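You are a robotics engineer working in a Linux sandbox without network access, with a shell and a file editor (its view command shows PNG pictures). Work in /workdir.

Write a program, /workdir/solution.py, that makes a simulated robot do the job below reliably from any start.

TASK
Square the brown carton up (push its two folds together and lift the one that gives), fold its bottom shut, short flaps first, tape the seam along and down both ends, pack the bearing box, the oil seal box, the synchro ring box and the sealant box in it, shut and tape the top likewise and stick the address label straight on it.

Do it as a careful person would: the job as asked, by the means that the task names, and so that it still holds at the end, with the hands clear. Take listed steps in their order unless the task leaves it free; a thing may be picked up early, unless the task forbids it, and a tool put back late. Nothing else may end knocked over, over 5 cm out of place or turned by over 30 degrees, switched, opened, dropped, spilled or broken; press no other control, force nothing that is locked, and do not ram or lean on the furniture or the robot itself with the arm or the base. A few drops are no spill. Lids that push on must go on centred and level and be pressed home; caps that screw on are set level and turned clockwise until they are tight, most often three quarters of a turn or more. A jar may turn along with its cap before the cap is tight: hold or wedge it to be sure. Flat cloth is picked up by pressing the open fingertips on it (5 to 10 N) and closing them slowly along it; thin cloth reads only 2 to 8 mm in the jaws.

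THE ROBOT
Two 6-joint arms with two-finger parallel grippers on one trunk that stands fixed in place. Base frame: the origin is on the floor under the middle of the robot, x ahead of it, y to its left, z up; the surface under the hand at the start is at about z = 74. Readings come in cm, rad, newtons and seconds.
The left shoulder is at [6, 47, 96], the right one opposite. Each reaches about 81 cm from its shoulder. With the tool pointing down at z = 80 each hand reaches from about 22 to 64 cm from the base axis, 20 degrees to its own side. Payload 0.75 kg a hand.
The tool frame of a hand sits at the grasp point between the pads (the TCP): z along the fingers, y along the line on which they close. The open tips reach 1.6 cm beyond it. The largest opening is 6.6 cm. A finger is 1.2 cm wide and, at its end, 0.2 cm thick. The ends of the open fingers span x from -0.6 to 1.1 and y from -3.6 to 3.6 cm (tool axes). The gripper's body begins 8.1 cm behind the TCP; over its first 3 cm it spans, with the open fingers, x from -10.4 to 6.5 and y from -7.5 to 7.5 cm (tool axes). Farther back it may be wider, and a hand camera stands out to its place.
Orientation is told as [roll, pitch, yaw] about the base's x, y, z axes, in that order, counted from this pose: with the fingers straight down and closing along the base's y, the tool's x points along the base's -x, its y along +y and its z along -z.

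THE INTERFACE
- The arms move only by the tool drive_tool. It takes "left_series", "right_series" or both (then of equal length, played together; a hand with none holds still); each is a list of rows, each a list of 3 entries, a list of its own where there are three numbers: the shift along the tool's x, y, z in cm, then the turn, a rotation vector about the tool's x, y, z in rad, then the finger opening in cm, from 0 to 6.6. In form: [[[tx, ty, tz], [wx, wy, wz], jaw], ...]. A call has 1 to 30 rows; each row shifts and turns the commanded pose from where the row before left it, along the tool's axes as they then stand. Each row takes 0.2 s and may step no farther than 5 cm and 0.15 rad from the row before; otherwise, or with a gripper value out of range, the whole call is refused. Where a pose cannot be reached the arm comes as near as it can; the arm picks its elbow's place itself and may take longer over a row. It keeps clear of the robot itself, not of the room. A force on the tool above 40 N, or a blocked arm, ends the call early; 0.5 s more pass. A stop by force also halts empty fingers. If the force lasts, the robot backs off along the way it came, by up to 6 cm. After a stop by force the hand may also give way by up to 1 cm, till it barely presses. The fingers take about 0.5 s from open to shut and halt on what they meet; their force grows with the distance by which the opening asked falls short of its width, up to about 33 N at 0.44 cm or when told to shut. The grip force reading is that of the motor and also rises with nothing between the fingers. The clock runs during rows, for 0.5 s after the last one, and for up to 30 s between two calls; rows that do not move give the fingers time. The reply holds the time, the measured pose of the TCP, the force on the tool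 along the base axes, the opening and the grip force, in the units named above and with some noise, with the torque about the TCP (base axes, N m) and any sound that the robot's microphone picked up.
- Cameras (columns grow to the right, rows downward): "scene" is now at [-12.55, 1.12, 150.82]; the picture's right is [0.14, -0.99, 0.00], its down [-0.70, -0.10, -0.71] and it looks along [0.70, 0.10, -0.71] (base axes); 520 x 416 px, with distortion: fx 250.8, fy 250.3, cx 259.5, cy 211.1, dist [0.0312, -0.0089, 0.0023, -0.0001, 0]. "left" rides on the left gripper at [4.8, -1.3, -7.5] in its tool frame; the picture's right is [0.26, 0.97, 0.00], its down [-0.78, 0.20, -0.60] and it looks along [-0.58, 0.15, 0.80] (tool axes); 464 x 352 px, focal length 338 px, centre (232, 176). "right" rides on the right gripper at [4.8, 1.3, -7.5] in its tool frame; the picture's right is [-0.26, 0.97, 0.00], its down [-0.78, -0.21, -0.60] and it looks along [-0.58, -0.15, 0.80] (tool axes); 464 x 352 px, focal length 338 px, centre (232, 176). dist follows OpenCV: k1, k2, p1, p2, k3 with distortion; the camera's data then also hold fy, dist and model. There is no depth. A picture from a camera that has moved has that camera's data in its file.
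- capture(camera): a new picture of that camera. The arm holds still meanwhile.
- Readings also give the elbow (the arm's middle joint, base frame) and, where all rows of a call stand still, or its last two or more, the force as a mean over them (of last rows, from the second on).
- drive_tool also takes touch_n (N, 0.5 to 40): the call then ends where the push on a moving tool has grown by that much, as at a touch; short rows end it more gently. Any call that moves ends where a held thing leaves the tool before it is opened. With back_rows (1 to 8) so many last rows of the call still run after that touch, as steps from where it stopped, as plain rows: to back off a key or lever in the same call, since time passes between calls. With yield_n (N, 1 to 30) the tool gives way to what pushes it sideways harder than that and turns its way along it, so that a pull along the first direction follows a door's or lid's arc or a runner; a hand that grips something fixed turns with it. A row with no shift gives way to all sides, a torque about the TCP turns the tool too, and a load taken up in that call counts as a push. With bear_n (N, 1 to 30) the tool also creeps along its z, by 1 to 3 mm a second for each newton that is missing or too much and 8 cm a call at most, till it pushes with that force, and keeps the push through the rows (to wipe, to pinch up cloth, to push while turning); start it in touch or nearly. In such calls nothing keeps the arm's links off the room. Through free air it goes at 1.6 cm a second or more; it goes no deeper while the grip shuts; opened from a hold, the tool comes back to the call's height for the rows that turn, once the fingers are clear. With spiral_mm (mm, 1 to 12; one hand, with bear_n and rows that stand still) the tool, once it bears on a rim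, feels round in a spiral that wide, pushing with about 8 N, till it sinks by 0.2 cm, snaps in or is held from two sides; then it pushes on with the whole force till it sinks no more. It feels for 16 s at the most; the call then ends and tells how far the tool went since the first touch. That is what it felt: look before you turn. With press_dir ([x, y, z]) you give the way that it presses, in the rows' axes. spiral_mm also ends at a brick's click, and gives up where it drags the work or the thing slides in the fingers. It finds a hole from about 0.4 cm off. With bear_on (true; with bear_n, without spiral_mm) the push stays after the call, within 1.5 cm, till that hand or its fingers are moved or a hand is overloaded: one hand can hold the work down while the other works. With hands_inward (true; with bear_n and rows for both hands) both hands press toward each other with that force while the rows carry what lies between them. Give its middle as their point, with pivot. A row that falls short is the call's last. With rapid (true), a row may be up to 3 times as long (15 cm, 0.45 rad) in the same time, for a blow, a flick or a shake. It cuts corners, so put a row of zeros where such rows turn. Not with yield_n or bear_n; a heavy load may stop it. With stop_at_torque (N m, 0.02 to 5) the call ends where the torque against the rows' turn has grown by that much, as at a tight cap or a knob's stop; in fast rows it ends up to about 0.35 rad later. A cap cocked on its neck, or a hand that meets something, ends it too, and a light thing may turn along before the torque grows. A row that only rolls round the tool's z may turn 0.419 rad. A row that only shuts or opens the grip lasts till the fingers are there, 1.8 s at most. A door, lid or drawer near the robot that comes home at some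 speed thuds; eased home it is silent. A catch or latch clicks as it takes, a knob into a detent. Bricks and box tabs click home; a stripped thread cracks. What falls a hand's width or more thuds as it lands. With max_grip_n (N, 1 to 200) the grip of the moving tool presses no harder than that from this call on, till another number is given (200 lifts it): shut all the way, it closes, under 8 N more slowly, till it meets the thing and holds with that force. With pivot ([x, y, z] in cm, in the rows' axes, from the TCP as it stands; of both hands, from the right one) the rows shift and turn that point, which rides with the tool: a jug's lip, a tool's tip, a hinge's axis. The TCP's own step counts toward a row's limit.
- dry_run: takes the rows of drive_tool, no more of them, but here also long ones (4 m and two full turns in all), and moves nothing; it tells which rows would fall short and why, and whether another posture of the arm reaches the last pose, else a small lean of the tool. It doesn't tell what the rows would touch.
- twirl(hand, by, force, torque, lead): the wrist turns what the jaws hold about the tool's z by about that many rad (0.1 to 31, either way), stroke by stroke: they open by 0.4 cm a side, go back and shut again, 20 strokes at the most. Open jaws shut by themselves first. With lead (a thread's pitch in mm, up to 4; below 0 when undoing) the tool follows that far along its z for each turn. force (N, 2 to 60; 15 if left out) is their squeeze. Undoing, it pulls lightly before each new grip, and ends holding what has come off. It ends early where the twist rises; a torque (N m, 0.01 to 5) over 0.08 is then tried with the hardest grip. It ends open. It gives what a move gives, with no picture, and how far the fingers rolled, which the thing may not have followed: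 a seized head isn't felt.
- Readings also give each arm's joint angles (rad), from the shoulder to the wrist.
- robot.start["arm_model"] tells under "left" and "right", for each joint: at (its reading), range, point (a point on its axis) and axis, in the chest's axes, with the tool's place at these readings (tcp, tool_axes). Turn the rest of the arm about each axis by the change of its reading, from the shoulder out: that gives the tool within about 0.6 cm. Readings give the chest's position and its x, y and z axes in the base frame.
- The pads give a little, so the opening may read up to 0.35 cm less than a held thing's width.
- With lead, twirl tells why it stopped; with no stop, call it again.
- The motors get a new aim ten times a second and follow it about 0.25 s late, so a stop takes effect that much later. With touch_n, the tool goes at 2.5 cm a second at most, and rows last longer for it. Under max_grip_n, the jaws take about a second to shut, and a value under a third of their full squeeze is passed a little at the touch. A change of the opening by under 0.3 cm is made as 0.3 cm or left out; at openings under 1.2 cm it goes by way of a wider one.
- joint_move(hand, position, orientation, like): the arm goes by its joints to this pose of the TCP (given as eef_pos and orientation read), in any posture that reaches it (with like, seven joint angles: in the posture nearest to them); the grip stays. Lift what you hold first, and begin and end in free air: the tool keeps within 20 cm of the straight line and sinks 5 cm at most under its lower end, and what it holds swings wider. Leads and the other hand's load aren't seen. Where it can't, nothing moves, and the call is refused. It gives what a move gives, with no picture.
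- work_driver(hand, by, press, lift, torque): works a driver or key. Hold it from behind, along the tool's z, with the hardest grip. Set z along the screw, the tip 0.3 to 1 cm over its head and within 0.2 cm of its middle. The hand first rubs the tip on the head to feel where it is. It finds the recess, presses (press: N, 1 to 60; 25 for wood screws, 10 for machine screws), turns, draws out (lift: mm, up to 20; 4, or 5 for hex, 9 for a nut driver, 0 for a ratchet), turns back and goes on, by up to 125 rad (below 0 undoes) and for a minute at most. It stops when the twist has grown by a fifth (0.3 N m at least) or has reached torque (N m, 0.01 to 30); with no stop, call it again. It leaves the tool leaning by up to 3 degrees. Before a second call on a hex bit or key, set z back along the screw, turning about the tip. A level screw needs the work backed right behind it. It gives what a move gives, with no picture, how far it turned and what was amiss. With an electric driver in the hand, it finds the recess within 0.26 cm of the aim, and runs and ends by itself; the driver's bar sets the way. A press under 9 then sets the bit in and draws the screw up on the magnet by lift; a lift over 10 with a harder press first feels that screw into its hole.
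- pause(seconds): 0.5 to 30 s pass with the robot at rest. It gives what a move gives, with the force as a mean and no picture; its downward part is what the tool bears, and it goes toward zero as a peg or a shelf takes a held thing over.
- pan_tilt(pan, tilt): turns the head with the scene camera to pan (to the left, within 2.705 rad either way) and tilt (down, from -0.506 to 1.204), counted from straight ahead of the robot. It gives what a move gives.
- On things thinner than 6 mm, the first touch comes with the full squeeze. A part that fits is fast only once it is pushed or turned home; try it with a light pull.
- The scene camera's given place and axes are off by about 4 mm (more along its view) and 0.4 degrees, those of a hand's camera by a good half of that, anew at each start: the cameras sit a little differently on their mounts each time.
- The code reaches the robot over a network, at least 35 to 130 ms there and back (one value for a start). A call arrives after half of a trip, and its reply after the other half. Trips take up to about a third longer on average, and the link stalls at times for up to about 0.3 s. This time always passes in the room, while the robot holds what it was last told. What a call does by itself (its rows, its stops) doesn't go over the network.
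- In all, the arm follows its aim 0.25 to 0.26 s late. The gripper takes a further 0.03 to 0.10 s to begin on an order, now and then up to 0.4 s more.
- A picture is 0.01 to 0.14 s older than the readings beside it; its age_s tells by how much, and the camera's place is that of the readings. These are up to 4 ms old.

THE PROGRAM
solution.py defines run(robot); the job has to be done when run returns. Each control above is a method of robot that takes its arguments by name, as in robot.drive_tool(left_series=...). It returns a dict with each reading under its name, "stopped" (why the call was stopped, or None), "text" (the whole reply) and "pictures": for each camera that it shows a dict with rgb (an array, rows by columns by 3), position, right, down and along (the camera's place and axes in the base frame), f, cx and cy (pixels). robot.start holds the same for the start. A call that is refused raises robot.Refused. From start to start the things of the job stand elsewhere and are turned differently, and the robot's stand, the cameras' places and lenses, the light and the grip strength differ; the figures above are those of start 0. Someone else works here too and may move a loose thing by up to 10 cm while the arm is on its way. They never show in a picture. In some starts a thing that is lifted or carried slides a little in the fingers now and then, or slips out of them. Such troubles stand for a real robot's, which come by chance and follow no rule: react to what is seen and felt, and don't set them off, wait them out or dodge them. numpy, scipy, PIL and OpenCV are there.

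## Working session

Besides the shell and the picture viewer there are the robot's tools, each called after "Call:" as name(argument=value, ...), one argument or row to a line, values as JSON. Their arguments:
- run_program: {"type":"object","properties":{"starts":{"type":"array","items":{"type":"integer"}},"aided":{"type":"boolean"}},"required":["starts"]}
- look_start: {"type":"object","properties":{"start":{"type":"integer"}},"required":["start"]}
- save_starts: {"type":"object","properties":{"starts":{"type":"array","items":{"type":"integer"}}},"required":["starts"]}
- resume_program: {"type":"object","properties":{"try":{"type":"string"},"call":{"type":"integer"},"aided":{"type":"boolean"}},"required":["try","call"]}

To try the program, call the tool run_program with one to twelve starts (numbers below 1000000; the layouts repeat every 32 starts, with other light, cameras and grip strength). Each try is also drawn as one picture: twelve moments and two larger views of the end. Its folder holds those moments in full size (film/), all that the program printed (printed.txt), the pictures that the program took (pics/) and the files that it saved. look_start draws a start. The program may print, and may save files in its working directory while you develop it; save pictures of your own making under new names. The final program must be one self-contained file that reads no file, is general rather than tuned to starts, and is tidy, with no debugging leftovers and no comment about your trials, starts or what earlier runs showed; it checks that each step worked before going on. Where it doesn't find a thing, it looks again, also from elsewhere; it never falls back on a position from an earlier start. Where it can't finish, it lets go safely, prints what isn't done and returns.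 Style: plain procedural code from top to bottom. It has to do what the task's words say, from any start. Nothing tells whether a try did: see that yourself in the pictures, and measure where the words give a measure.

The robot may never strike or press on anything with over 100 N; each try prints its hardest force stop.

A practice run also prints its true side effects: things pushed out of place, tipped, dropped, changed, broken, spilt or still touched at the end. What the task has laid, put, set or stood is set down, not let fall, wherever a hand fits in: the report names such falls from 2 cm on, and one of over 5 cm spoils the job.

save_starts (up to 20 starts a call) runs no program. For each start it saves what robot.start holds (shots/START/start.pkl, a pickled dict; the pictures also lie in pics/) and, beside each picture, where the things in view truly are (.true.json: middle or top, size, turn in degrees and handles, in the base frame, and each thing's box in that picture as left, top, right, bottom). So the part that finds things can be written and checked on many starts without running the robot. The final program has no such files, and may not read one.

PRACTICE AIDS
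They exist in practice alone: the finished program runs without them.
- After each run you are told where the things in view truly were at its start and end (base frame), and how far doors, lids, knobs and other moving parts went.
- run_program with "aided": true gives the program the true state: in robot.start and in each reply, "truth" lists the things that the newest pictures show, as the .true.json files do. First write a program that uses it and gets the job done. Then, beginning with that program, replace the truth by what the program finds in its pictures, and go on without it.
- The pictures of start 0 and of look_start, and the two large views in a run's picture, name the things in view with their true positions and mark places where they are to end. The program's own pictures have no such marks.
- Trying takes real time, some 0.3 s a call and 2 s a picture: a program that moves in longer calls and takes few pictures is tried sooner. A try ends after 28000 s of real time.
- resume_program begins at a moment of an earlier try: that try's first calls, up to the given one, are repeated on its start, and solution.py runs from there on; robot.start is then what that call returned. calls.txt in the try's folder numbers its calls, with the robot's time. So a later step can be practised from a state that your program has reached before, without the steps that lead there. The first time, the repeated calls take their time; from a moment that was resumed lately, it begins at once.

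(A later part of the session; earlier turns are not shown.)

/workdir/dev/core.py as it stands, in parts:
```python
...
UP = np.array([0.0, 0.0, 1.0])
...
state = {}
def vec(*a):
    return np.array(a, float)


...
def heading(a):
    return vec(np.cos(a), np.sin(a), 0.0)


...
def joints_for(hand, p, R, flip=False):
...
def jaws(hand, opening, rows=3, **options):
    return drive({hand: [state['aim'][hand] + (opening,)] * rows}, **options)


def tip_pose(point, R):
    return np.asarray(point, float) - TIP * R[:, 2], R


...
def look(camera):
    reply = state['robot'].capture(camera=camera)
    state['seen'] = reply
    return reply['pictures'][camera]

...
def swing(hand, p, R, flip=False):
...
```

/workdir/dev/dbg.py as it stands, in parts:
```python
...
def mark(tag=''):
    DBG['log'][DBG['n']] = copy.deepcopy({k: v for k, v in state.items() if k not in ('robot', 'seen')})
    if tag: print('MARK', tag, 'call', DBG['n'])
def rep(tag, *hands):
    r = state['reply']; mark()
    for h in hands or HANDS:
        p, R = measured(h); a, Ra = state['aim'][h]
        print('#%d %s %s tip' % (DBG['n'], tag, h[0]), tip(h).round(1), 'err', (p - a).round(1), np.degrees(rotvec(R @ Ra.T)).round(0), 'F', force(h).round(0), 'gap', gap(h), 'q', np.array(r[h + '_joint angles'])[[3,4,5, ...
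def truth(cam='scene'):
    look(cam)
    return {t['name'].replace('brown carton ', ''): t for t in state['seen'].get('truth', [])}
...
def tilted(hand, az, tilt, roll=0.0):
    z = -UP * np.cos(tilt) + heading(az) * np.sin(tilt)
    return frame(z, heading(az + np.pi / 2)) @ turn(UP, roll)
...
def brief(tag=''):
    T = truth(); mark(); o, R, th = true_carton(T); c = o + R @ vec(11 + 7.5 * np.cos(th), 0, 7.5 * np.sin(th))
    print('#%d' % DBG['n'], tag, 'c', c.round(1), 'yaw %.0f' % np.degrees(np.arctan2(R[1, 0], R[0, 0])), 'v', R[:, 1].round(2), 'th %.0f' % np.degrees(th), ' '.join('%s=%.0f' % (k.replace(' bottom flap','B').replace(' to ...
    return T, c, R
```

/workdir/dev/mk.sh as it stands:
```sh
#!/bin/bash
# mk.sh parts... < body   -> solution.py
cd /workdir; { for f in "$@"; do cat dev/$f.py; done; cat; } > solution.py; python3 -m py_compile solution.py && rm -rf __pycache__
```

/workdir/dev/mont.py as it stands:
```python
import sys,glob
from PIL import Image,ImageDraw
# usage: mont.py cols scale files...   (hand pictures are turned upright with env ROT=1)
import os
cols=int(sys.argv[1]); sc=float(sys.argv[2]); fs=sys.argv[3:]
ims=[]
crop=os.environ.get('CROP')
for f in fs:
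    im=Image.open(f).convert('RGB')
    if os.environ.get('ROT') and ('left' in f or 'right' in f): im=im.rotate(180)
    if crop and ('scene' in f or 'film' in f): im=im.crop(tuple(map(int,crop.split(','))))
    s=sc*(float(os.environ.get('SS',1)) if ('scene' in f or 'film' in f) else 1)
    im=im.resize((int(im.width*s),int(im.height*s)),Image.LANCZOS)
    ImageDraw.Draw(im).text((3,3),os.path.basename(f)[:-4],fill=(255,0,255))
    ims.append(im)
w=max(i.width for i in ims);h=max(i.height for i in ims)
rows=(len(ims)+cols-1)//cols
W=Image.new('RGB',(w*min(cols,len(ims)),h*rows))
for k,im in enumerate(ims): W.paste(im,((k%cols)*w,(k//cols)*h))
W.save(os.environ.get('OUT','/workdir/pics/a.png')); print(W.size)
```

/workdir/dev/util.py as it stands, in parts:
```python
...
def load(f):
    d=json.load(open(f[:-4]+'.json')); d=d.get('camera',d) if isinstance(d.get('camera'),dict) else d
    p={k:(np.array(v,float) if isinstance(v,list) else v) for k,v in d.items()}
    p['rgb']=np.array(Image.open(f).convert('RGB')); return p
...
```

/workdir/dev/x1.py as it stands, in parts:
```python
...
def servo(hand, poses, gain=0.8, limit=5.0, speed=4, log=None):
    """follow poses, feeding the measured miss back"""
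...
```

```bash
cd /workdir; for r in 056 018 029 031 035 045 047 048 051 052 057 064; do echo "=== $r"; awk '/^FROM ?=/{p=1} /^def main/{p=1} p' runs/${r}_start15/solution.py | awk '/^def main/{q=1} q' ; grep -n '^FROM' runs/${r}_start15/solution.py | tail -1; done
```

```text
=== 056
def main(robot):
    T=truth(); a,u,v,A=flat_carton(T); C=A+37*u
    RL=tilted('left',a,0.35); RR=tilted('right',a+np.pi,0.25)
    L=lambda s,z: tip_pose(A+s*u+z*UP,RL); Rr=lambda s,z: tip_pose(C-s*u+z*UP,RR)
    move(left=L(-2,6)+(0,),right=Rr(-2,6)+(0,))
    for z in (-.2,-.6,-1,-1.4):
        move(left=L(-2,z),right=Rr(-2,z),speed=4); print(z,tip('left'),force('left').round(),tip('right'),force('right').round())
    for zc in (0.9,1.1,0.7):
        T=truth(); a,u,v,A=flat_carton(T); C=A+37*u; state['off']={}
        servo('right',[Rr(-1.2,zc+.5),Rr(-1.0,zc),Rr(-.8,zc),Rr(-.7,zc)]); o=state['off']['right'][0]
        RO=lambda s,z:(Rr(s,z)[0]+o,RR)
        move(left=L(0,-.6),right=RO(0.3,zc),speed=3); th('touch %.1f'%zc)
        move(left=L(1,-.3),right=RO(2,zc+.3),speed=3); th('sq')
        move(left=L(1.3,0),right=RO(3,zc+3),speed=3); _,t=th('lift')
        if t<5: move(left=L(1.8,0.3),right=RO(4,zc+3.5),speed=3); _,t=th('more')
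        if t<5: move(left=L(2.3,0.6),right=RO(5,zc+4),speed=3); _,t=th('more')
        if t>5: break
        move(left=L(.5,0),right=RO(.5,zc),speed=3); move(left=L(-2,-.5),right=RO(-2,zc),speed=3)
231:FROM = ()
=== 018
def main(robot):
    RL=tilted('left',-np.pi/2,0.55); RR=tilted('right',np.pi/2,0.35)
    x=42.5; t=np.radians(105)
    state['aim']['right']=tip_pose([x,-13.5-14*np.cos(t),74.4+14*np.sin(t)],RR)
    state['jaw']={'left':5,'right':5}
    RL2=tilted('left',-np.pi/2,0.9)
    move(left=tip_pose([45,-1,74.4],RL2),right=tip_pose([44,-23,88.5],RR),speed=5); rep('shift'); T=show()
    yA=T['inside']['top'][1]+11
    C=lambda d,e=0: tip_pose([44.5,yA-22-(15+e)*np.cos(np.radians(d)),74.3+(15+e)*np.sin(np.radians(d))],RR)
    def Cin(d):
        p,R=C(d); return (p+vec(0,-0.3,-1.0),R)
    for d in (100,115): move(right=Cin(d),speed=5); rep('d%d'%d,'right'); show()
    nudge('left',[0,4,1]); nudge('left',[0,12,12],speed=10); show('left off')
    for d in (125,135,145): move(right=Cin(d),speed=5); rep('d%d'%d,'right'); show()
    for d in (135,125,110,100,90,75): 
        p,R=C(d); move(right=(p+vec(0,-1.5,0),R),speed=5); rep('d%d'%d,'right'); show()
    robot.pause(seconds=10); show('10s')
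206:FROM = ()
=== 029
def main(robot):
    state['jaw']={'left':5,'right':5}
    T=show(); c,R,th=true_box(T); u,v=R[:,0],R[:,1]; az=np.arctan2(v[1],v[0])
    move(left=(vec(38,28,102),DOWN_POSE,5),right=(state['aim']['right'][0]*[1,1,0]+[0,0,102],None,5))
    t0=1.3
    R0=tilted('right',az,t0,-np.pi/2); g=c+7.65*UP-10.8*v
    move(right=[(g-8*v+12*UP,tilted('right',az,.8,-np.pi/2)),(g-7*R0[:,2],R0)]); rep('before','right'); look('right')
    move(right=(g,R0),speed=8); rep('at','right'); show()
    jaws('right',0,4); rep('grip','right'); true_box(show())
    goal=vec(42,-12,0); path=[]
    for k in np.linspace(0,1,7)[1:]:
        b=k*np.pi/2
        piv=(c+12.6*v)*[1,1,0]*(1-k)+(goal-7.85*v)*k+(74+1.5*min(1,2*k))*UP
        path.append((piv+turn(-u,b)@(-23.4*v+15.5*UP),tilted('right',az,t0*(1-k),-np.pi/2)))
    move(right=path[:3],speed=10); rep('half','right'); true_box(show())
    move(right=path[3:],speed=10); rep('up','right'); true_box(show())
    p,Rh=path[-1]; 
    path=[(goal+turn(UP,a)@(p-goal),turn(UP,a)@Rh) for a in np.linspace(0,-np.pi/2-az,5)[1:]]
    move(right=path,speed=10); rep('yawed','right'); true_box(show())
    nudge('right',-2.2*UP); rep('down','right'); true_box(show())
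    jaws('right',4,3); nudge('right',8*UP,10); rep('free','right'); true_box(show())
    mark('stood')
231:FROM = ()
=== 031
def main(robot):
    T,c,R=brief(); u=R[:,0]; n=np.cross(UP,-u)
    nudge('right',2*UP); jaws('right',0,2)
    for o,roll in ((u,-np.pi/2),(-u,np.pi/2)):
        H=c+11*o+4.68*UP; Rh=tilted('right',np.arctan2(o[1],o[0]),0.45,roll)
        P=lambda a,b: tip_pose(H-a*o+b*UP,Rh)
        move(right=P(-2,11)); 
        move(right=[P(*k) for k in ((-1.8,6.6),(0,6),(1.5,5.2),(3,4.2),(4.5,2.5),(4.9,0),(4.9,-5))],speed=8); rep('deep','right'); brief()
        move(right=P(4.9,11),speed=12); brief()
    T,c,R=brief()
    RL=tilted('left',np.arctan2(-n[1],-n[0]),1.45); RR=tilted('right',np.arctan2(n[1],n[0]),1.45)
    L=lambda a,b,Rr=RL: tip_pose(c+(7.5-a)*n+(5.05+b)*UP,Rr)
    Q=lambda a,b: tip_pose(c-(7.5-a)*n+(5.05+b)*UP,RR)
    for h,g in (('left',L(1,12)),('right',Q(1,12))):
        print(h,joints(h),joints_for(h,*g),joints_for(h,*g,True))
    mark('shorts')
318:FROM=(29,19,77)
=== 035
def main(robot):
    T,c,R=brief(); f=-R[:,0]; n=np.cross(UP,f); az=np.arctan2(f[1],f[0])
    Rh=tilted('right',az,0.62,np.pi/2); top=c+5.0*UP
    Hh=lambda b,x=5.7: tip_pose(top+x*f-3*n+b*UP-3.45*Rh[:,1],Rh)
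    RL=tilted('left',az-np.pi/2,1.45); RR=tilted('right',az+np.pi/2,1.45); RL2=tilted('left',az-np.pi/2,1.3)
    L=lambda a,b,Rr=RL,x=6.5: tip_pose(top+(7.5-a)*n+b*UP+x*f,Rr)
    move(right=Hh(12)+(6.6,),left=L(-3,13)+(0,))
    move(right=Hh(4),left=L(2,10)); brief('ready')
    move(right=Hh(-1.8,5),speed=5); rep('hold','right'); brief()
    move(left=[L(*k) for k in ((1.8,7.5),(3.5,6.3),(5,5.3))],speed=5); rep('l','left'); brief()
    for a,b in ((6.3,4.2),(7,3)):
        move(left=L(a,b),speed=5); rep(str((a,b)),'left'); brief()
    move(right=Hh(14),speed=8); brief('out')
    move(left=L(6,-0.5),speed=5); rep('down','left'); brief()
    move(left=[L(5,6),L(-3,12)],speed=8); brief('rel')
    mark('one')
318:FROM=(31,91)
=== 045
def main(robot):
    T,c,R=brief(); P=flapP(c,-R[:,0]); xl,xr=-4,4
    move(right=(vec(42,-28,110),None,0)); swing('right',*P(-1,0,-6,xr))
    move(left=P(1,38,-3,xl)+(0,),right=P(-1,0,-2,xr))
    move(left=[P(1,38,1,xl),P(1,48,2,xl)],right=[P(-1,0,0,xr),P(-1,0,1.5,xr)],speed=5)
    move(right=[P(-1,a,2,xr) for a in (15,30,45,60,75,90)],speed=5)
    T,c,R=brief(); P=flapP(c,-R[:,0])
    move(right=[P(-1,70,0,xr),P(-1,55,-2,xr),P(-1,50,-4.5,xr),P(-1,47,-4,xr,0,5.7)],speed=8)
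    move(right=[P(-1,a,p,xr,0,5.7) for a,p in ((47,.5),(60,1.2),(75,1.5),(90,1.5))],speed=5); brief()
    move(left=[P(1,a,p,xl) for a,p in ((60,2),(75,2.5),(90,4))],speed=5); rep('l90','left')
    move(right=P(-1,90,-8,xr,0,5),speed=8)
    T,c,R=brief('held'); f=-R[:,0]; state['box']=(c,f)
    nominal_grip(32); state['grip']=(vec(-19,3.3,-0.9),state['grip'][1])
    p,G=true_gun({'red tape gun':{'centre':(44.9,-40.4,76.9),'yaw':0}}); g=gun_tool(p,G)
    swing('right',g[0]+16*UP,g[1]); jaws('right',5)
    servo('right',[(g[0]+z*UP,g[1]) for z in (5,4,1.5,0)],speed=8); rep('at','right')
    jaws('right',0,5); nudge('right',20*UP,speed=8)
    robot.pan_tilt(pan=-0.2,tilt=0.8)
    t=-f; top=c+5.4*UP; G=gun_R(t,np.radians(-8))
    move(right=[(vec(38,-40,112),None),gun_tool(top+15*f+6*UP+vec(0,-14,0),G),gun_tool(top+15*f+6*UP,G)],speed=12)
    T=truth(); true_grip(T); gun_st('hover',top); mark('hover')
341:FROM=(35,109)
=== 047
def main(robot):
    T,c,R=brief('held'); f=-R[:,0]; state['box']=(c,f); state['off']={}
    nominal_grip(0); state['grip']=(vec(-18.4,3.3,-0.7),state['grip'][1])
    p,G=true_gun({'red tape gun':{'centre':(44.9,-40.4,76.9),'yaw':0}}); g=gun_tool(p,G)
    swing('right',g[0]+16*UP,g[1]); jaws('right',5)
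    servo('right',[(g[0]+z*UP,g[1]) for z in (5,4,1.5,0)],speed=8); rep('at','right')
    jaws('right',0,5)
    robot.pan_tilt(pan=-0.3,tilt=0.85)
    P=p-2.9*UP
    def piv(a,up=0):
        a=np.radians(a); H=G@turn([0,1,0],a)@turn([1,0,0],a)
        return gun_tool(P+(1.3*np.sqrt(1-H[2,2]**2)+up)*UP+2.9*H[:,2],H)
    for a in (12,24,36,48,60):
        servo('right',[piv(a)],speed=8); T=truth(); print(a,gun_in_hand(T) if 'red tape gun' in T else '',state['off']['right'][0],joints('right'))
    t=-f; top=c+5.4*UP; G1=gun_R(t,np.radians(-10))
    move(right=[piv(68,4),gun_tool(vec(54,-36,92),G1),gun_tool(top+14*f+5*UP,G1)],speed=10)
    T=truth(); true_grip(T); tape_st('hover'); mark('hover')
346:FROM=(45,122)
=== 048
def main(robot):
    c,f=state['box']; t=-f; top=c+5.4*UP; n=np.cross(UP,f)
    S=lambda s,z,psi=-10: gun_tool(top+s*f+z*UP,gun_R(t,np.radians(psi))); st=tape_st
    servo('right',[S(14.5,z) for z in (2,-2,-4,-5,-5)]); st('beside')
    servo('right',[S(s,-5) for s in (13.2,12,11.2)]); st('wall')
    servo('right',[S(11.2,z) for z in (-4,-3,-2,-1,0)]); st('up')
    servo('right',[S(11.2,.7),S(10.5,1.1,-12),S(9.5,1.1,-14),S(8.5,.9,-16)]); st('over')
    servo('right',[S(7.5,.8,-18),S(6,.7,-20),S(4.5,.6,-22),S(3,.6,-22),S(1.5,.6,-22)]); st('top')
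    a,Ra=state['aim']['left']; R2=tilted('left',np.arctan2(-n[1],-n[0]),1.2)
    move(left=[(a+6*UP,Ra),(a+7*UP+7.5*n,R2)],speed=6); st('left off')
    move(left=[(a+7.5*n,R2)],speed=6); st('left on'); rep('','left')
    servo('right',[S(s,.4,p) for s,p in ((0,-26),(-2,-30),(-4,-34),(-6,-38),(-8,-42),(-10,-46),(-11,-48))]); st('top')
    servo('right',[S(s,z,-50) for s,z in ((-12,.3),(-12.5,-.5),(-12,-1.5),(-11.6,-2.5))]); st('edge')
    servo('right',[S(s,z,-50) for s,z in ((-11.4,-3.5),(-11.4,-4.5),(-11.4,-5.5))]); st('down')
    mark('down')
346:FROM=(47,144)
=== 051
def main(robot):
    c,f=state['box']; t=-f; top=c+5.4*UP; n=np.cross(UP,f)
    S=lambda s,z,psi=-10,y=0: gun_tool(top+s*f+z*UP+y*n,gun_R(t,np.radians(psi))); st=tape_st
    servo('right',[S(1,3,-15),S(-3,3.5),S(-7,3.5)]); st('air')
    servo('right',[S(-7,2),S(-7,1),S(-7,.5),S(-7.5,.4),S(-8,.4)]); st('land')
    servo('right',[S(-9,2.5),S(-13,2.5),S(-17,2.5),S(-17,2.5,-10,-3)]); st('beyond')
    servo('right',[S(-17,1,-15,-3),S(-17,0,-20,-3)]); st('z0')
    servo('right',[S(-17,-1.5,-25,-3)]); st('z-1.5')
    servo('right',[S(-17,-3,-25,-3)]); st('z-3')
    servo('right',[S(-17,-5,-25,-3)]); st('z-5')
    servo('right',[S(-17,-7,-25,-3)]); st('z-7')
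346:FROM=(48,175)
=== 052
def main(robot):
    c,f=state['box']; t=-f; top=c+5.4*UP; n=np.cross(UP,f)
    S=lambda s,z,psi=-10,y=0: gun_tool(top+s*f+z*UP+y*n,gun_R(t,np.radians(psi))); st=tape_st
    servo('right',[S(-17,-5,-35,-1),S(-17,-4,-45,-1),S(-17,-3,-55,-1)]); st('lean')
    servo('right',[S(-15,-3,-55,-1),S(-14,-3,-55,-1)]); st('near')
    servo('right',[S(-13,-3,-55,-1)]); st('touch')
    servo('right',[S(-12.5,-3,-55,-1)]); st('touch')
    servo('right',[S(-12.5,-4,-55,-1),S(-12.5,-5,-55,-1)]); st('roll')
    servo('right',[S(-12.5,-6,-55,-1)]); st('roll')
    servo('right',[S(-15,-6,-55,-1),S(-17,-6,-55,-1)]); st('off')
    servo('right',[S(-17,-6,-55,-5),S(-17,-6,-55,-8)]); st('side')
346:FROM=(51,201)
=== 057
def main(robot):
    c,f=state['box']; t=-f; top=c+5.4*UP; n=np.cross(UP,f)
    p,G=true_gun({'red tape gun':{'centre':(44.9,-40.4,76.9),'yaw':0}}); P=p-2.9*UP
    def piv(a,up=0):
        a=np.radians(a); H=G@turn([0,1,0],a)@turn([1,0,0],a)
        return gun_tool(P+(1.3*np.sqrt(1-H[2,2]**2)+up)*UP+2.9*H[:,2],H)
    a,Ra=state['aim']['left']
    move(right=[gun_tool(vec(27,-26,93),gun_R(t,-.6)),gun_tool(vec(42,-38,88),gun_R(t,-.3)),piv(48,5)],left=(a+10*UP,Ra),speed=10); rep('over','right')
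    state['grip']=(vec(-18.4,3.3,-0.7),np.diag([-1.,1,-1])); state['off']={}
    servo('right',[piv(48,2),piv(48,.3),piv(36,.3),piv(24,.3),piv(12,.3),piv(0,.3)],speed=8); rep('down','right')
    jaws('right',5.5); nudge('right',14*UP,speed=10); 
    T,c,R=brief('gun down'); print(T.get('red tape gun')); mark('free')
    f=-R[:,0]; n=np.cross(UP,f); pitch=np.radians(28); q=c-3*UP
    def H(h,d,z,roll):
        s=1 if h=='left' else -1; zz=-s*n*np.cos(pitch)-UP*np.sin(pitch)
        return tip_pose(q+s*n*(7.85+d)+z*UP,frame(zz,np.cross(UP,zz))@turn(UP,s*roll))
    for r in (-np.pi/2,0,np.pi/2): print(joints_for('left',*H('left',0,0,r)),joints_for('right',*H('right',0,0,r)))
    r0=-np.pi/2
    swing('left',*H('left',5,6,r0)); swing('right',*H('right',5,6,r0))
    move(left=[H('left',2,0,r0)+(0,),H('left',0,0,r0)],right=[H('right',2,0,r0)+(0,),H('right',0,0,r0)],speed=8); rep('at'); brief()
    move(left=H('left',-1.5,0,r0),right=H('right',-1.5,0,r0),speed=4); rep('sq'); brief()
    move(left=H('left',-1.5,8,r0),right=H('right',-1.5,8,r0),speed=6); rep('up'); brief()
    for k in (1,2,3,4):
        r=r0+k*np.pi/4; move(left=H('left',-1.5,8,r),right=H('right',-1.5,8,r)); brief('r%d'%k)
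    rep('rolled')
350:FROM=(52,223)
=== 064
def main(robot):
    T,c,R=brief()
    f=-R[:,0]; n=np.cross(UP,f); q=c+.5*UP-2.5*f
    off={h:np.zeros(3) for h in HANDS}
    def H(h,d,x,z,roll,pit=4):
        s=1 if h=='left' else -1; zz=-s*n
        return tip_pose(q+s*n*(7.85+d)+z*UP+x*f,frame(zz,np.cross(UP,zz))@turn(UP,s*np.radians(roll))@turn([0,1,0],np.radians(pit)))
    def B(p,gain=.7,**k):
        G={h:H(h,*p) for h in HANDS}
        move(**{h:(G[h][0]+off[h],G[h][1],6.6) for h in HANDS},**k)
        for h in HANDS:
            e=G[h][0]-measured(h)[0]; off[h]=np.clip(off[h]+gain*(e-n*(e@n)),-5,5)
    for h in HANDS: swing(h,*H(h,4,0,6,0))
    B((3,0,0,0),speed=10); B((0.3,0,0,0),speed=10); rep('at')
    off['left']-=1.5*f; off['right']-=.7*f
    B((-3,0,0,0),speed=5); rep('sq'); brief()
    B((-3,0,4,0),speed=8); B((-3,0,8,0),speed=8); rep('up'); brief()
    B((-3,3,8,-45)); B((-3,6,6,-90)); rep('90'); brief()
    B((-3,6,2,-90),speed=5); B((-3,6,0,-90),speed=5); rep('down'); brief()
    for h in HANDS: off[h]*=0
    B((0,6,1,-90),speed=5); B((4,6,1,-90),speed=8); B((4,6,16,-90)); T,c,R=brief('free'); mark('free')
    v=R[:,1]; f=-unit(v*vec(1,1,0)); n=np.cross(UP,f); az=np.arctan2(f[1],f[0])
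    R0=tilted('right',az,np.radians(70)); g=c-10.6*f-7.68*n
    swing('right',g-7*R0[:,2],R0); servo('right',[(g-4*R0[:,2],R0),(g,R0)],speed=8); rep('at','right'); jaws('right',0,4); rep('pinch','right')
    E=c+5.4*f; E[2]=74; E1=vec(41-11.35,-14,74)
    P=[]
    for k in np.linspace(0,1,7)[1:]:
        Q=turn(n,k*np.pi/2); Y=turn(UP,-az*k); P.append((E+(E1-E)*k+.7*UP+Y@Q@(g-E),Y@Q@R0))
    for i in (0,2,4):
        servo('right',P[i:i+2],speed=10); brief()
    nudge('right',-1*UP); jaws('right',5); nudge('right',8*UP,speed=10); brief('up'); mark('upright')
350:FROM=(57,233)
```

View /workdir/start0/pics/000_scene.png

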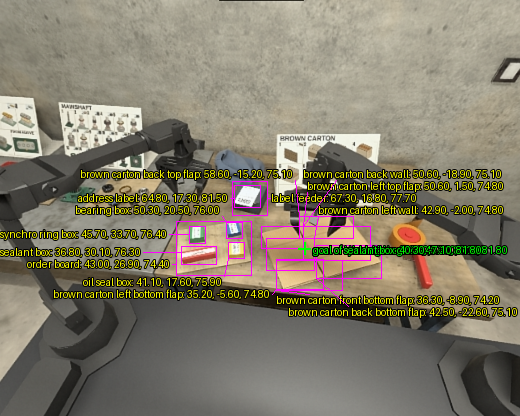

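```bash
cd /workdir; cat dev/layouts.py; cat dev/cam.py; python3 - <<'EOF'
import json,glob
for s in (15,0,6):
    T={}
    for f in glob.glob(f'shots/{s}/pics/*.true.json'):
        for t in json.load(open(f))['things']: T[t['name']]=t
    for k in T:
        if 'label' in k: print(s,T[k])
EOF
ls runs/057_start15 runs/057_start15/pics | head -40
```

```text
import json,glob,numpy as np
def things(s):
    T={}
    for f in glob.glob('/workdir/shots/%d/pics/*.true.json'%s):
        for t in json.load(open(f))['things']: T[t['name'].replace('brown carton ','')]=t
    return T
def rect(c,yaw,sx,sy):
    a=np.radians(yaw); u=np.array([np.cos(a),np.sin(a)]); v=np.array([-u[1],u[0]])
    return np.array([c[:2]+i*sx/2*u+j*sy/2*v for i,j in ((-1,-1),(1,-1),(1,1),(-1,1))])

def flatpose(T):
    off={'brown carton':(11,0),'left wall':(7.5,0),'right wall':(29.5,0),'back wall':(26,0),'front bottom flap':(11,-8.85),'back bottom flap':(26,-8.85),'left bottom flap':(7.5,-8.5),'right bottom flap':(29.5,-8.5),'front top flap':(11,8.85),'back top flap':(26,8.85),'left top flap':(7.5,8.5),'right top flap':(29.5,8.5)}
    m=np.array([off[k] for k in off if k in T]); w=np.array([T[k]['centre'][:2] for k in off if k in T])
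    z=np.vdot((m-m.mean(0))@[1,1j],(w-w.mean(0))@[1,1j]); a=np.angle(z); A=w.mean(0)@[1,1j]-np.exp(1j*a)*(m.mean(0)@[1,1j])
    return np.array([A.real,A.imag]),a
if __name__=='__main__':
  for s in range(32):
    T=things(s); A,a=flatpose(T); u=np.array([np.cos(a),np.sin(a)])
    b=T.get('order board'); g=T.get('red tape gun')
    print(s,'A',A.round(),'yaw %.0f'%np.degrees(a),'dL %.0f'%np.hypot(*(A-[6,47])),'C',(A+37*u).round(),'B',b and (np.round(b['centre'][:2]),b['yaw']),'G',g and (np.round(g['centre'][:2]),g['yaw']),'lab',np.round(T.get('address label',{}).get('centre',[0,0])[:2]))


def project(pic, points):
    d = np.asarray(points, float) - pic['position']
    z = np.maximum(d @ pic['along'], 1e-3)
    x, y = d @ pic['right'] / z, d @ pic['down'] / z
    if 'dist' in pic:
        k1, k2, p1, p2, k3 = pic['dist']
        r2 = np.minimum(x * x + y * y, 3.0)
        s = 1 + r2 * (k1 + r2 * (k2 + r2 * k3))
        x, y = x * s + 2 * p1 * x * y + p2 * (r2 + 2 * x * x), y * s + p1 * (r2 + 2 * y * y) + 2 * p2 * x * y
    return np.stack([pic['cx'] + pic['f'] * x, pic['cy'] + pic.get('fy', pic['f']) * y], -1)


def plan_view(pic, z, box, step):
    xs, ys = np.arange(box[0], box[1], step), np.arange(box[2], box[3], step)
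    grid = np.stack(np.broadcast_arrays(xs[:, None], ys[None, :], z), -1)
    uv = project(pic, grid).astype(np.float32)
    return cv2.remap(pic['rgb'], uv[..., 0], uv[..., 1], cv2.INTER_LINEAR), grid
15 {'name': 'address label', 'centre': [63.4, 18.0, 81.5], 'size': [7.6, 11.4, 0.0], 'yaw': -90.0, 'tilt': 0, 'foot_top_z': [81.4, 81.6], 'box': [35, 234, 117, 318]}
15 {'name': 'label feeder', 'centre': [66.0, 18.0, 77.7], 'size': [12.0, 11.8, 7.5], 'yaw': -90.0, 'tilt': 0, 'foot_top_z': [74.0, 81.5], 'box': [16, 208, 149, 333]}
0 {'name': 'address label', 'centre': [64.8, 17.3, 81.5], 'size': [7.6, 11.4, 0.0], 'yaw': -101.0, 'tilt': 0, 'foot_top_z': [81.4, 81.6], 'box': [34, 189, 98, 270]}
0 {'name': 'label feeder', 'centre': [67.3, 16.8, 77.7], 'size': [12.0, 11.8, 7.5], 'yaw': -101.0, 'tilt': 0, 'foot_top_z': [74.0, 81.5], 'box': [27, 172, 126, 285]}
6 {'name': 'address label', 'centre': [62.8, -11.3, 81.5], 'size': [7.6, 11.4, 0.0], 'yaw': -92.0, 'tilt': 0, 'foot_top_z': [81.4, 81.6]}
runs/057_start15:
calls.txt
film
film.png
log.pkl
pics
printed.txt
solution.py

runs/057_start15/pics:
270_scene.json
270_scene.png
281_scene.json
281_scene.png
285_scene.json
285_scene.png
287_scene.json
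287_scene.png
289_scene.json
289_scene.png
291_scene.json
291_scene.png
293_scene.json
293_scene.png
295_scene.json
295_scene.png
297_scene.json
297_scene.png
```

```bash
cd /workdir; dev/mk.sh core dbg x1 <<'EOF'
FROM=(57,233)
def lab(tag,cam='scene'):
    T=truth(cam); t=T.get('address label'); rep(tag,'left'); print('   ',t and {k:t[k] for k in t if k not in('name','box')},[l for l in state['reply']['text'].split('\n') if 'sound' in l])
def main(robot):
    T,c,R=brief(); state['off']={}
    robot.pan_tilt(pan=0.15,tilt=0.75)
    e=vec(57.7,18,81.5); f=heading(0)
    for r in (np.pi/2,-np.pi/2): print(joints_for('left',*tip_pose(e,tilted('left',0,1.25,r))))
    R0=tilted('left',0,1.25,-np.pi/2)
    swing('left',*tip_pose(e-7*f+8*UP,R0)); jaws('left',3)
    servo('left',[tip_pose(e-4*f+1*UP,R0),tip_pose(e-2*f,R0),tip_pose(e-1*f,R0)],speed=8); lab('before','left')
    servo('left',[tip_pose(e+1.7*f-.2*UP,R0),tip_pose(e+1.7*f-.2*UP,R0)],speed=8); lab('at','left')
    jaws('left',0,4); lab('grip','left')
    for d,z in ((0,1),(-2,2),(-5,3),(-9,4),(-12,8)):
        servo('left',[tip_pose(e+d*f+z*UP,R0)],speed=5); lab('pull')
    look('left'); mark('got')
EOF
```

```text
(no output)
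```

Call:
resume_program(
  try="057_start15",
  call=233,
  aided=true,
)

```text
start 15: the program ran to its end; ended at 281 s after 24 calls; force stops 0; side effects: sp label is still touched; picture: runs/065_start15/film.png
truly, at the start (base frame, cm): brown carton middle [42.5, -2.5, 74.2], turned -90.0 degrees; bearing box middle [33.5, 17.7, 76.0], turned -86.0 degrees; brown carton inside top [38.0, -2.5, 81.8], turned -90.0 degrees; oil seal box middle [33.8, 27.3, 75.9], turned -95.0 degrees; synchro ring box middle [47.5, 17.7, 76.4], turned -93.0 degrees; sealant box middle [47.0, 27.3, 76.3], turned 2.0 degrees; address label middle [63.4, 18.0, 81.5], turned -90.0 degrees; order board middle [42.0, 22.5, 74.4], turned -90.0 degrees; brown carton left bottom flap middle [34.0, 1.0, 74.8], turned to 0.0 degrees (shut 90.0, open 0.0); brown carton front bottom flap middle [33.6, -2.5, 74.2], turned to 0.0 degrees (shut 90.0, open 0.0); brown carton back bottom flap middle [33.6, -17.5, 75.1], turned to 0.0 degrees (shut 90.0, open 0.0); brown carton left wall middle [42.5, 1.0, 74.8], turned to 2.0 degrees (shut 90.0, open 0.0); brown carton back wall middle [42.5, -17.5, 75.1], turned to 178.0 degrees (shut 90.0, open 0.0); brown carton left top flap middle [51.0, 1.0, 74.8], turned to 0.0 degrees (shut 90.0, open 0.0); label feeder middle [66.0, 18.0, 77.7], turned -90.0 degrees; brown carton front top flap middle [51.4, -2.5, 74.2], turned to 0.0 degrees (shut 90.0, open 0.0)
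truly, at the end (base frame, cm): brown carton middle [40.2, -6.2, 86.6], turned -177.0 degrees; bearing box middle [34.3, 18.4, 76.0], turned -82.0 degrees; brown carton inside top [40.7, -13.9, 91.1], turned -177.0 degrees; oil seal box middle [34.0, 27.9, 75.9], turned -91.0 degrees; synchro ring box middle [52.3, 20.4, 76.4], turned -86.0 degrees; sealant box middle [47.1, 28.8, 76.3], turned 6.0 degrees; address label middle [49.2, 17.9, 87.6], turned -88.0 degrees; order board middle [42.4, 23.7, 74.4], turned -86.0 degrees; red tape gun middle [46.2, -41.0, 76.9], turned 0.0 degrees; brown carton back wall middle [40.5, -21.6, 86.6], turned to 92.2 degrees (shut 90.0, open 0.0); brown carton back bottom flap middle [40.3, -17.8, 91.7], turned to 89.8 degrees (shut 90.0, open 0.0); label feeder middle [66.0, 18.0, 77.7], turned -90.0 degrees; brown carton right bottom flap middle [33.0, -14.4, 91.3], turned to 89.7 degrees (shut 90.0, open 0.0); brown carton front top flap middle [40.2, -6.3, 77.8], turned to 1.0 degrees (shut 90.0, open 0.0); brown carton front bottom flap middle [40.4, -10.0, 91.7], turned to 89.8 degrees (shut 90.0, open 0.0); brown carton right wall middle [29.2, -14.5, 86.6], turned to 87.8 degrees (shut 90.0, open 0.0)
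truly, parts that move: brown carton left bottom flap turns from 90 (shut) to 0 (open) degrees: 0 at the start, 0 to 0 on the way, 0 at the end; brown carton front bottom flap turns from 90 (shut) to 0 (open) degrees: 0 at the start, 0 to 89.8 on the way, 89.8 at the end; brown carton back bottom flap turns from 90 (shut) to 0 (open) degrees: 0 at the start, 0 to 89.8 on the way, 89.8 at the end; brown carton left wall turns from 90 (shut) to 0 (open) degrees: 2 at the start, 2 to 2 on the way, 2 at the end; brown carton back wall turns from 90 (shut) to 0 (open) degrees: 178 at the start, 92.2 to 178 on the way, 92.2 at the end; brown carton left top flap turns from 90 (shut) to 0 (open) degrees: 0 at the start, 0 to 0 on the way, 0 at the end; brown carton front top flap turns from 90 (shut) to 0 (open) degrees: 0 at the start, 0 to 1 on the way, 1 at the end; brown carton right bottom flap turns from 90 (shut) to 0 (open) degrees: 89.7 at the start, 89.7 to 89.7 on the way, 89.7 at the end
#234  c [ 40.4 -13.9  86.6] yaw -177 v [-0.  0. -1.] th 88 backB=90 frontB=90 rightB=90 
[-0.75  0.79  1.75  2.11  0.86 -1.03 43.29]
[-0.75  0.79  1.75  2.11  0.86  2.11 43.29]
#241 before l tip [56.7 18.  81.5] err [-0.4  0.3 -0.7] [0. 1. 0.] F [-5.  4.  5.] gap 2.99 q [ 1.8 -2.1  0.9 -2.1] 
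    {'centre': [63.4, 18.0, 81.5], 'size': [7.6, 11.4, 0.0], 'yaw': -90.0, 'tilt': 0, 'foot_top_z': [81.4, 81.6]} []
#244 at l tip [59.4 17.8 81.3] err [-0.5  0.1 -0.7] [ 1.  1. -0.] F [-6.  4.  5.] gap 2.99 q [ 1.7 -2.1  0.8 -2.1] 
    {'centre': [63.4, 18.0, 81.5], 'size': [7.6, 11.4, 0.0], 'yaw': -90.0, 'tilt': 0, 'foot_top_z': [81.4, 81.6]} []
#246 grip l tip [59.5 17.7 82.1] err [-0.4 -0.   0.1] [ 2. -0. -0.] F [-13.   7.  11.] gap 0.04 q [ 1.7 -2.1  0.8 -2.2] 
    {'centre': [63.5, 18.0, 82.1], 'size': [7.6, 11.4, 0.0], 'yaw': -90.0, 'tilt': 0, 'foot_top_z': [81.5, 82.7]} []
#248 pull l tip [58.4 18.2 82.2] err [ 0.2  0.3 -1. ] [ 1.  1. -0.] F [ 7. -5. -2.] gap 0.04 q [ 1.7 -2.1  0.8 -2.1] 
    {'centre': [62.4, 18.6, 82.4], 'size': [7.6, 11.4, 0.0], 'yaw': -88.0, 'tilt': 5, 'foot_top_z': [81.5, 83.3]} []
#250 pull l tip [55.5 18.  82.5] err [-0.2  0.3 -1.9] [1. 1. 0.] F [ 6. -4. -8.] gap 0.04 q [ 1.8 -2.1  0.9 -2.1] 
    {'centre': [59.6, 18.4, 82.5], 'size': [7.6, 11.4, 0.0], 'yaw': -88.0, 'tilt': 7, 'foot_top_z': [81.5, 83.6]} []
#252 pull l tip [52.7 18.  84.4] err [-0.2  0.3 -1.7] [ 1.  2. -0.] F [ 5. -5. -7.] gap 0.04 q [ 1.9 -2.   0.9 -2.1] 
    {'centre': [56.6, 18.2, 83.5], 'size': [7.6, 11.4, 0.0], 'yaw': -88.0, 'tilt': 20, 'foot_top_z': [81.5, 85.5]} []
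#254 pull l tip [48.8 17.9 85.8] err [-0.1  0.2 -1.5] [ 1.  1. -0.] F [ 4. -5. -6.] gap 0.04 q [ 2.  -2.   1.  -2.1] 
    {'centre': [52.1, 18.1, 83.6], 'size': [7.6, 11.4, 0.0], 'yaw': -88.0, 'tilt': 35, 'foot_top_z': [80.4, 86.8]} []
#256 pull l tip [45.8 17.9 89.8] err [ 0.   0.1 -1.2] [1. 1. 0.] F [ 3. -6. -5.] gap 0.04 q [ 2.1 -1.9  1.  -2.2] 
    {'centre': [49.2, 17.9, 87.6], 'size': [7.6, 11.4, 0.0], 'yaw': -88.0, 'tilt': 34, 'foot_top_z': [84.4, 90.7]} []
MARK got call 257
```

```bash
cd /workdir; ls runs/065_start15/pics/*.png; ROT=1 python3 dev/mont.py 2 1 runs/065_start15/pics/*_left.png; cp pics/a.png pics/b.png; CROP=150,120,330,280 SS=3 python3 dev/mont.py 2 1 $(ls runs/065_start15/pics/*_scene.png | tail -4)
```

```text
runs/065_start15/pics/284_scene.png
runs/065_start15/pics/285_scene.png
runs/065_start15/pics/292_left.png
runs/065_start15/pics/295_left.png
runs/065_start15/pics/298_left.png
runs/065_start15/pics/300_scene.png
runs/065_start15/pics/302_scene.png
runs/065_start15/pics/304_scene.png
runs/065_start15/pics/306_scene.png
runs/065_start15/pics/308_scene.png
runs/065_start15/pics/309_left.png
(928, 704)
(1080, 960)
```

View /workdir/pics/b.png

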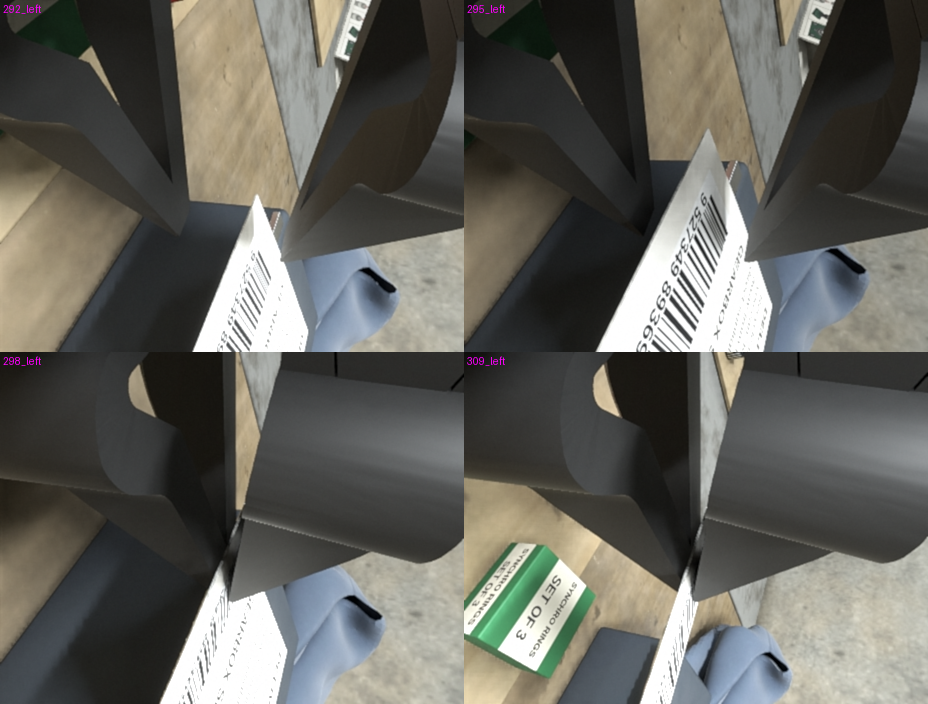

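View /workdir/pics/a.png

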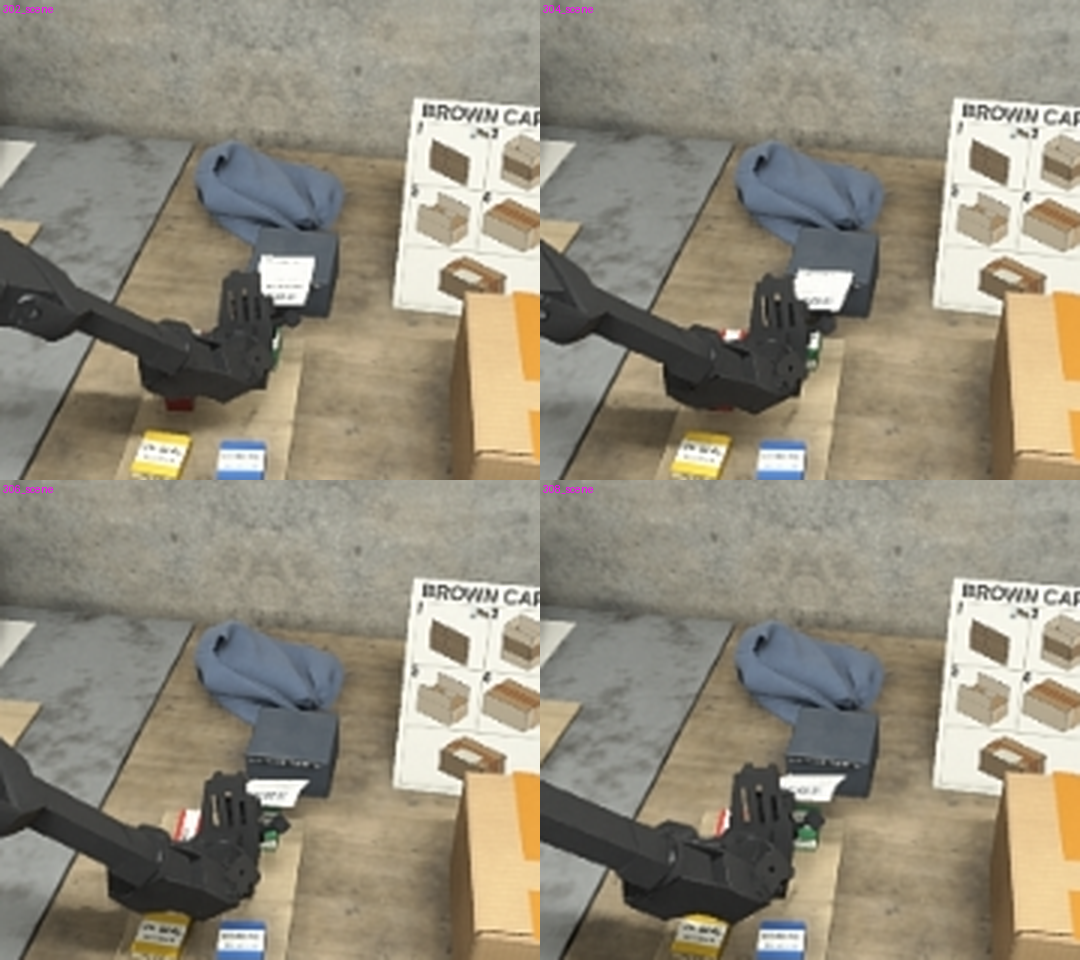

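```bash
cd /workdir
python3 dev/layouts.py; cat dev/plans.py
```

```text
0 A [40.  5.] yaw -66 dL 54 C [ 55. -29.] B (array([43., 27.]), 19.0) G None lab [65. 17.]
1 A [39.  4.] yaw -75 dL 55 C [ 49. -32.] B (array([39., 28.]), -9.0) G None lab [58. 22.]
2 A [46.  1.] yaw -92 dL 62 C [ 45. -36.] B (array([43., 20.]), 169.0) G None lab [67. 13.]
3 A [33. -0.] yaw -68 dL 54 C [ 47. -34.] B (array([42., 22.]), 66.0) G None lab [64. 17.]
4 A [37. -1.] yaw -65 dL 57 C [ 53. -35.] B (array([44., 25.]), 21.0) G None lab [64.  9.]
5 A [43. -2.] yaw -105 dL 61 C [ 33. -38.] B (array([44., 21.]), 152.0) G None lab [64.  8.]
6 A [ 42. -15.] yaw -78 dL 72 C [ 50. -51.] B None G None lab [ 63. -11.]
7 A [33.  5.] yaw -91 dL 50 C [ 33. -32.] B (array([40., 23.]), 175.0) G None lab [59.  9.]
8 A [45.  6.] yaw -99 dL 57 C [ 40. -31.] B (array([51., 22.]), -89.0) G None lab [70. 18.]
9 A [ 42. -16.] yaw -90 dL 73 C [ 42. -54.] B (array([38.,  4.]), 178.0) G None lab [63. -7.]
10 A [42.  2.] yaw -72 dL 57 C [ 53. -33.] B (array([42., 22.]), -45.0) G None lab [64. 13.]
11 A [41. 12.] yaw -100 dL 50 C [ 35. -25.] B (array([40., 25.]), 87.0) G None lab [62. 16.]
12 A [49. -4.] yaw -98 dL 67 C [ 44. -41.] B (array([40., 15.]), -88.0) G (array([ 44., -50.]), -9.0) lab [62. 11.]
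13 A [40.  2.] yaw -83 dL 56 C [ 44. -35.] B (array([39., 23.]), 12.0) G None lab [59. 12.]
14 A [33. -3.] yaw -60 dL 57 C [ 52. -35.] B (array([41., 20.]), -87.0) G (array([ 42., -45.]), -3.0) lab [61. 17.]
15 A [43.  8.] yaw -90 dL 53 C [ 42. -29.] B (array([42., 22.]), -90.0) G None lab [63. 18.]
16 A [40.  3.] yaw -89 dL 55 C [ 41. -33.] B (array([42., 16.]), -93.0) G None lab [66.  9.]
17 A [41.  1.] yaw -81 dL 58 C [ 47. -35.] B (array([45., 22.]), 157.0) G None lab [65. 10.]
18 A [41. -8.] yaw -94 dL 65 C [ 38. -45.] B (array([41., 12.]), 159.0) G None lab [63.  5.]
19 A [40. -2.] yaw -102 dL 60 C [ 32. -39.] B (array([41., 15.]), -8.0) G None lab [59.  8.]
20 A [46. -2.] yaw -113 dL 63 C [ 32. -36.] B (array([41., 17.]), -91.0) G None lab [61. 12.]
21 A [48. -2.] yaw -108 dL 64 C [ 37. -37.] B (array([44., 20.]), 94.0) G None lab [63. 11.]
22 A [48.  4.] yaw -99 dL 60 C [ 42. -33.] B (array([43., 17.]), -91.0) G None lab [63. 12.]
23 A [ 43. -19.] yaw -104 dL 75 C [ 34. -55.] B (array([42.,  3.]), 114.0) G None lab [ 65. -10.]
24 A [40.  1.] yaw -86 dL 57 C [ 43. -36.] B (array([38., 23.]), -17.0) G None lab [59.  8.]
25 A [44.  2.] yaw -102 dL 59 C [ 36. -34.] B (array([42., 17.]), -89.0) G None lab [63. 13.]
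26 A [ 36. -16.] yaw -85 dL 70 C [ 39. -53.] B (array([39.,  8.]), -90.0) G None lab [60. -7.]
27 A [32. -5.] yaw -54 dL 58 C [ 54. -35.] B (array([42., 14.]), -103.0) G None lab [62. 13.]
28 A [ 36. -20.] yaw -65 dL 73 C [ 52. -53.] B (array([41.,  5.]), 130.0) G (array([ 43., -63.]), -1.0) lab [ 65. -12.]
29 A [43.  2.] yaw -85 dL 58 C [ 46. -35.] B (array([43., 23.]), -62.0) G None lab [65.  9.]
30 A [45.  2.] yaw -93 dL 59 C [ 43. -35.] B (array([45., 21.]), 31.0) G None lab [69. 17.]
31 A [49.  3.] yaw -101 dL 61 C [ 42. -33.] B (array([41., 19.]), 83.0) G None lab [61. 17.]
import pickle,sys,numpy as np,cv2
exec(open('/workdir/dev/cam.py').read())
ims=[]
for s in map(int,sys.argv[1:]):
    st=pickle.load(open('/workdir/shots/%d/start.pkl'%s,'rb'))
    im,_=plan_view(st['pictures']['scene'],74.5,(15,80,-72,48),0.33)
    im=np.ascontiguousarray(im[::-1,::-1,::-1]); cv2.putText(im,str(s),(3,15),0,.6,(255,0,255),2)
    cv2.circle(im,(int((48-47)/.33),int((80-6)/.33)),int(72/.33),(0,255,0),1); ims.append(im)
while len(ims)%4: ims.append(ims[0]*0)
cv2.imwrite('/workdir/pics/a.png',np.vstack([np.hstack(ims[i:i+4]) for i in range(0,len(ims),4)]))
```

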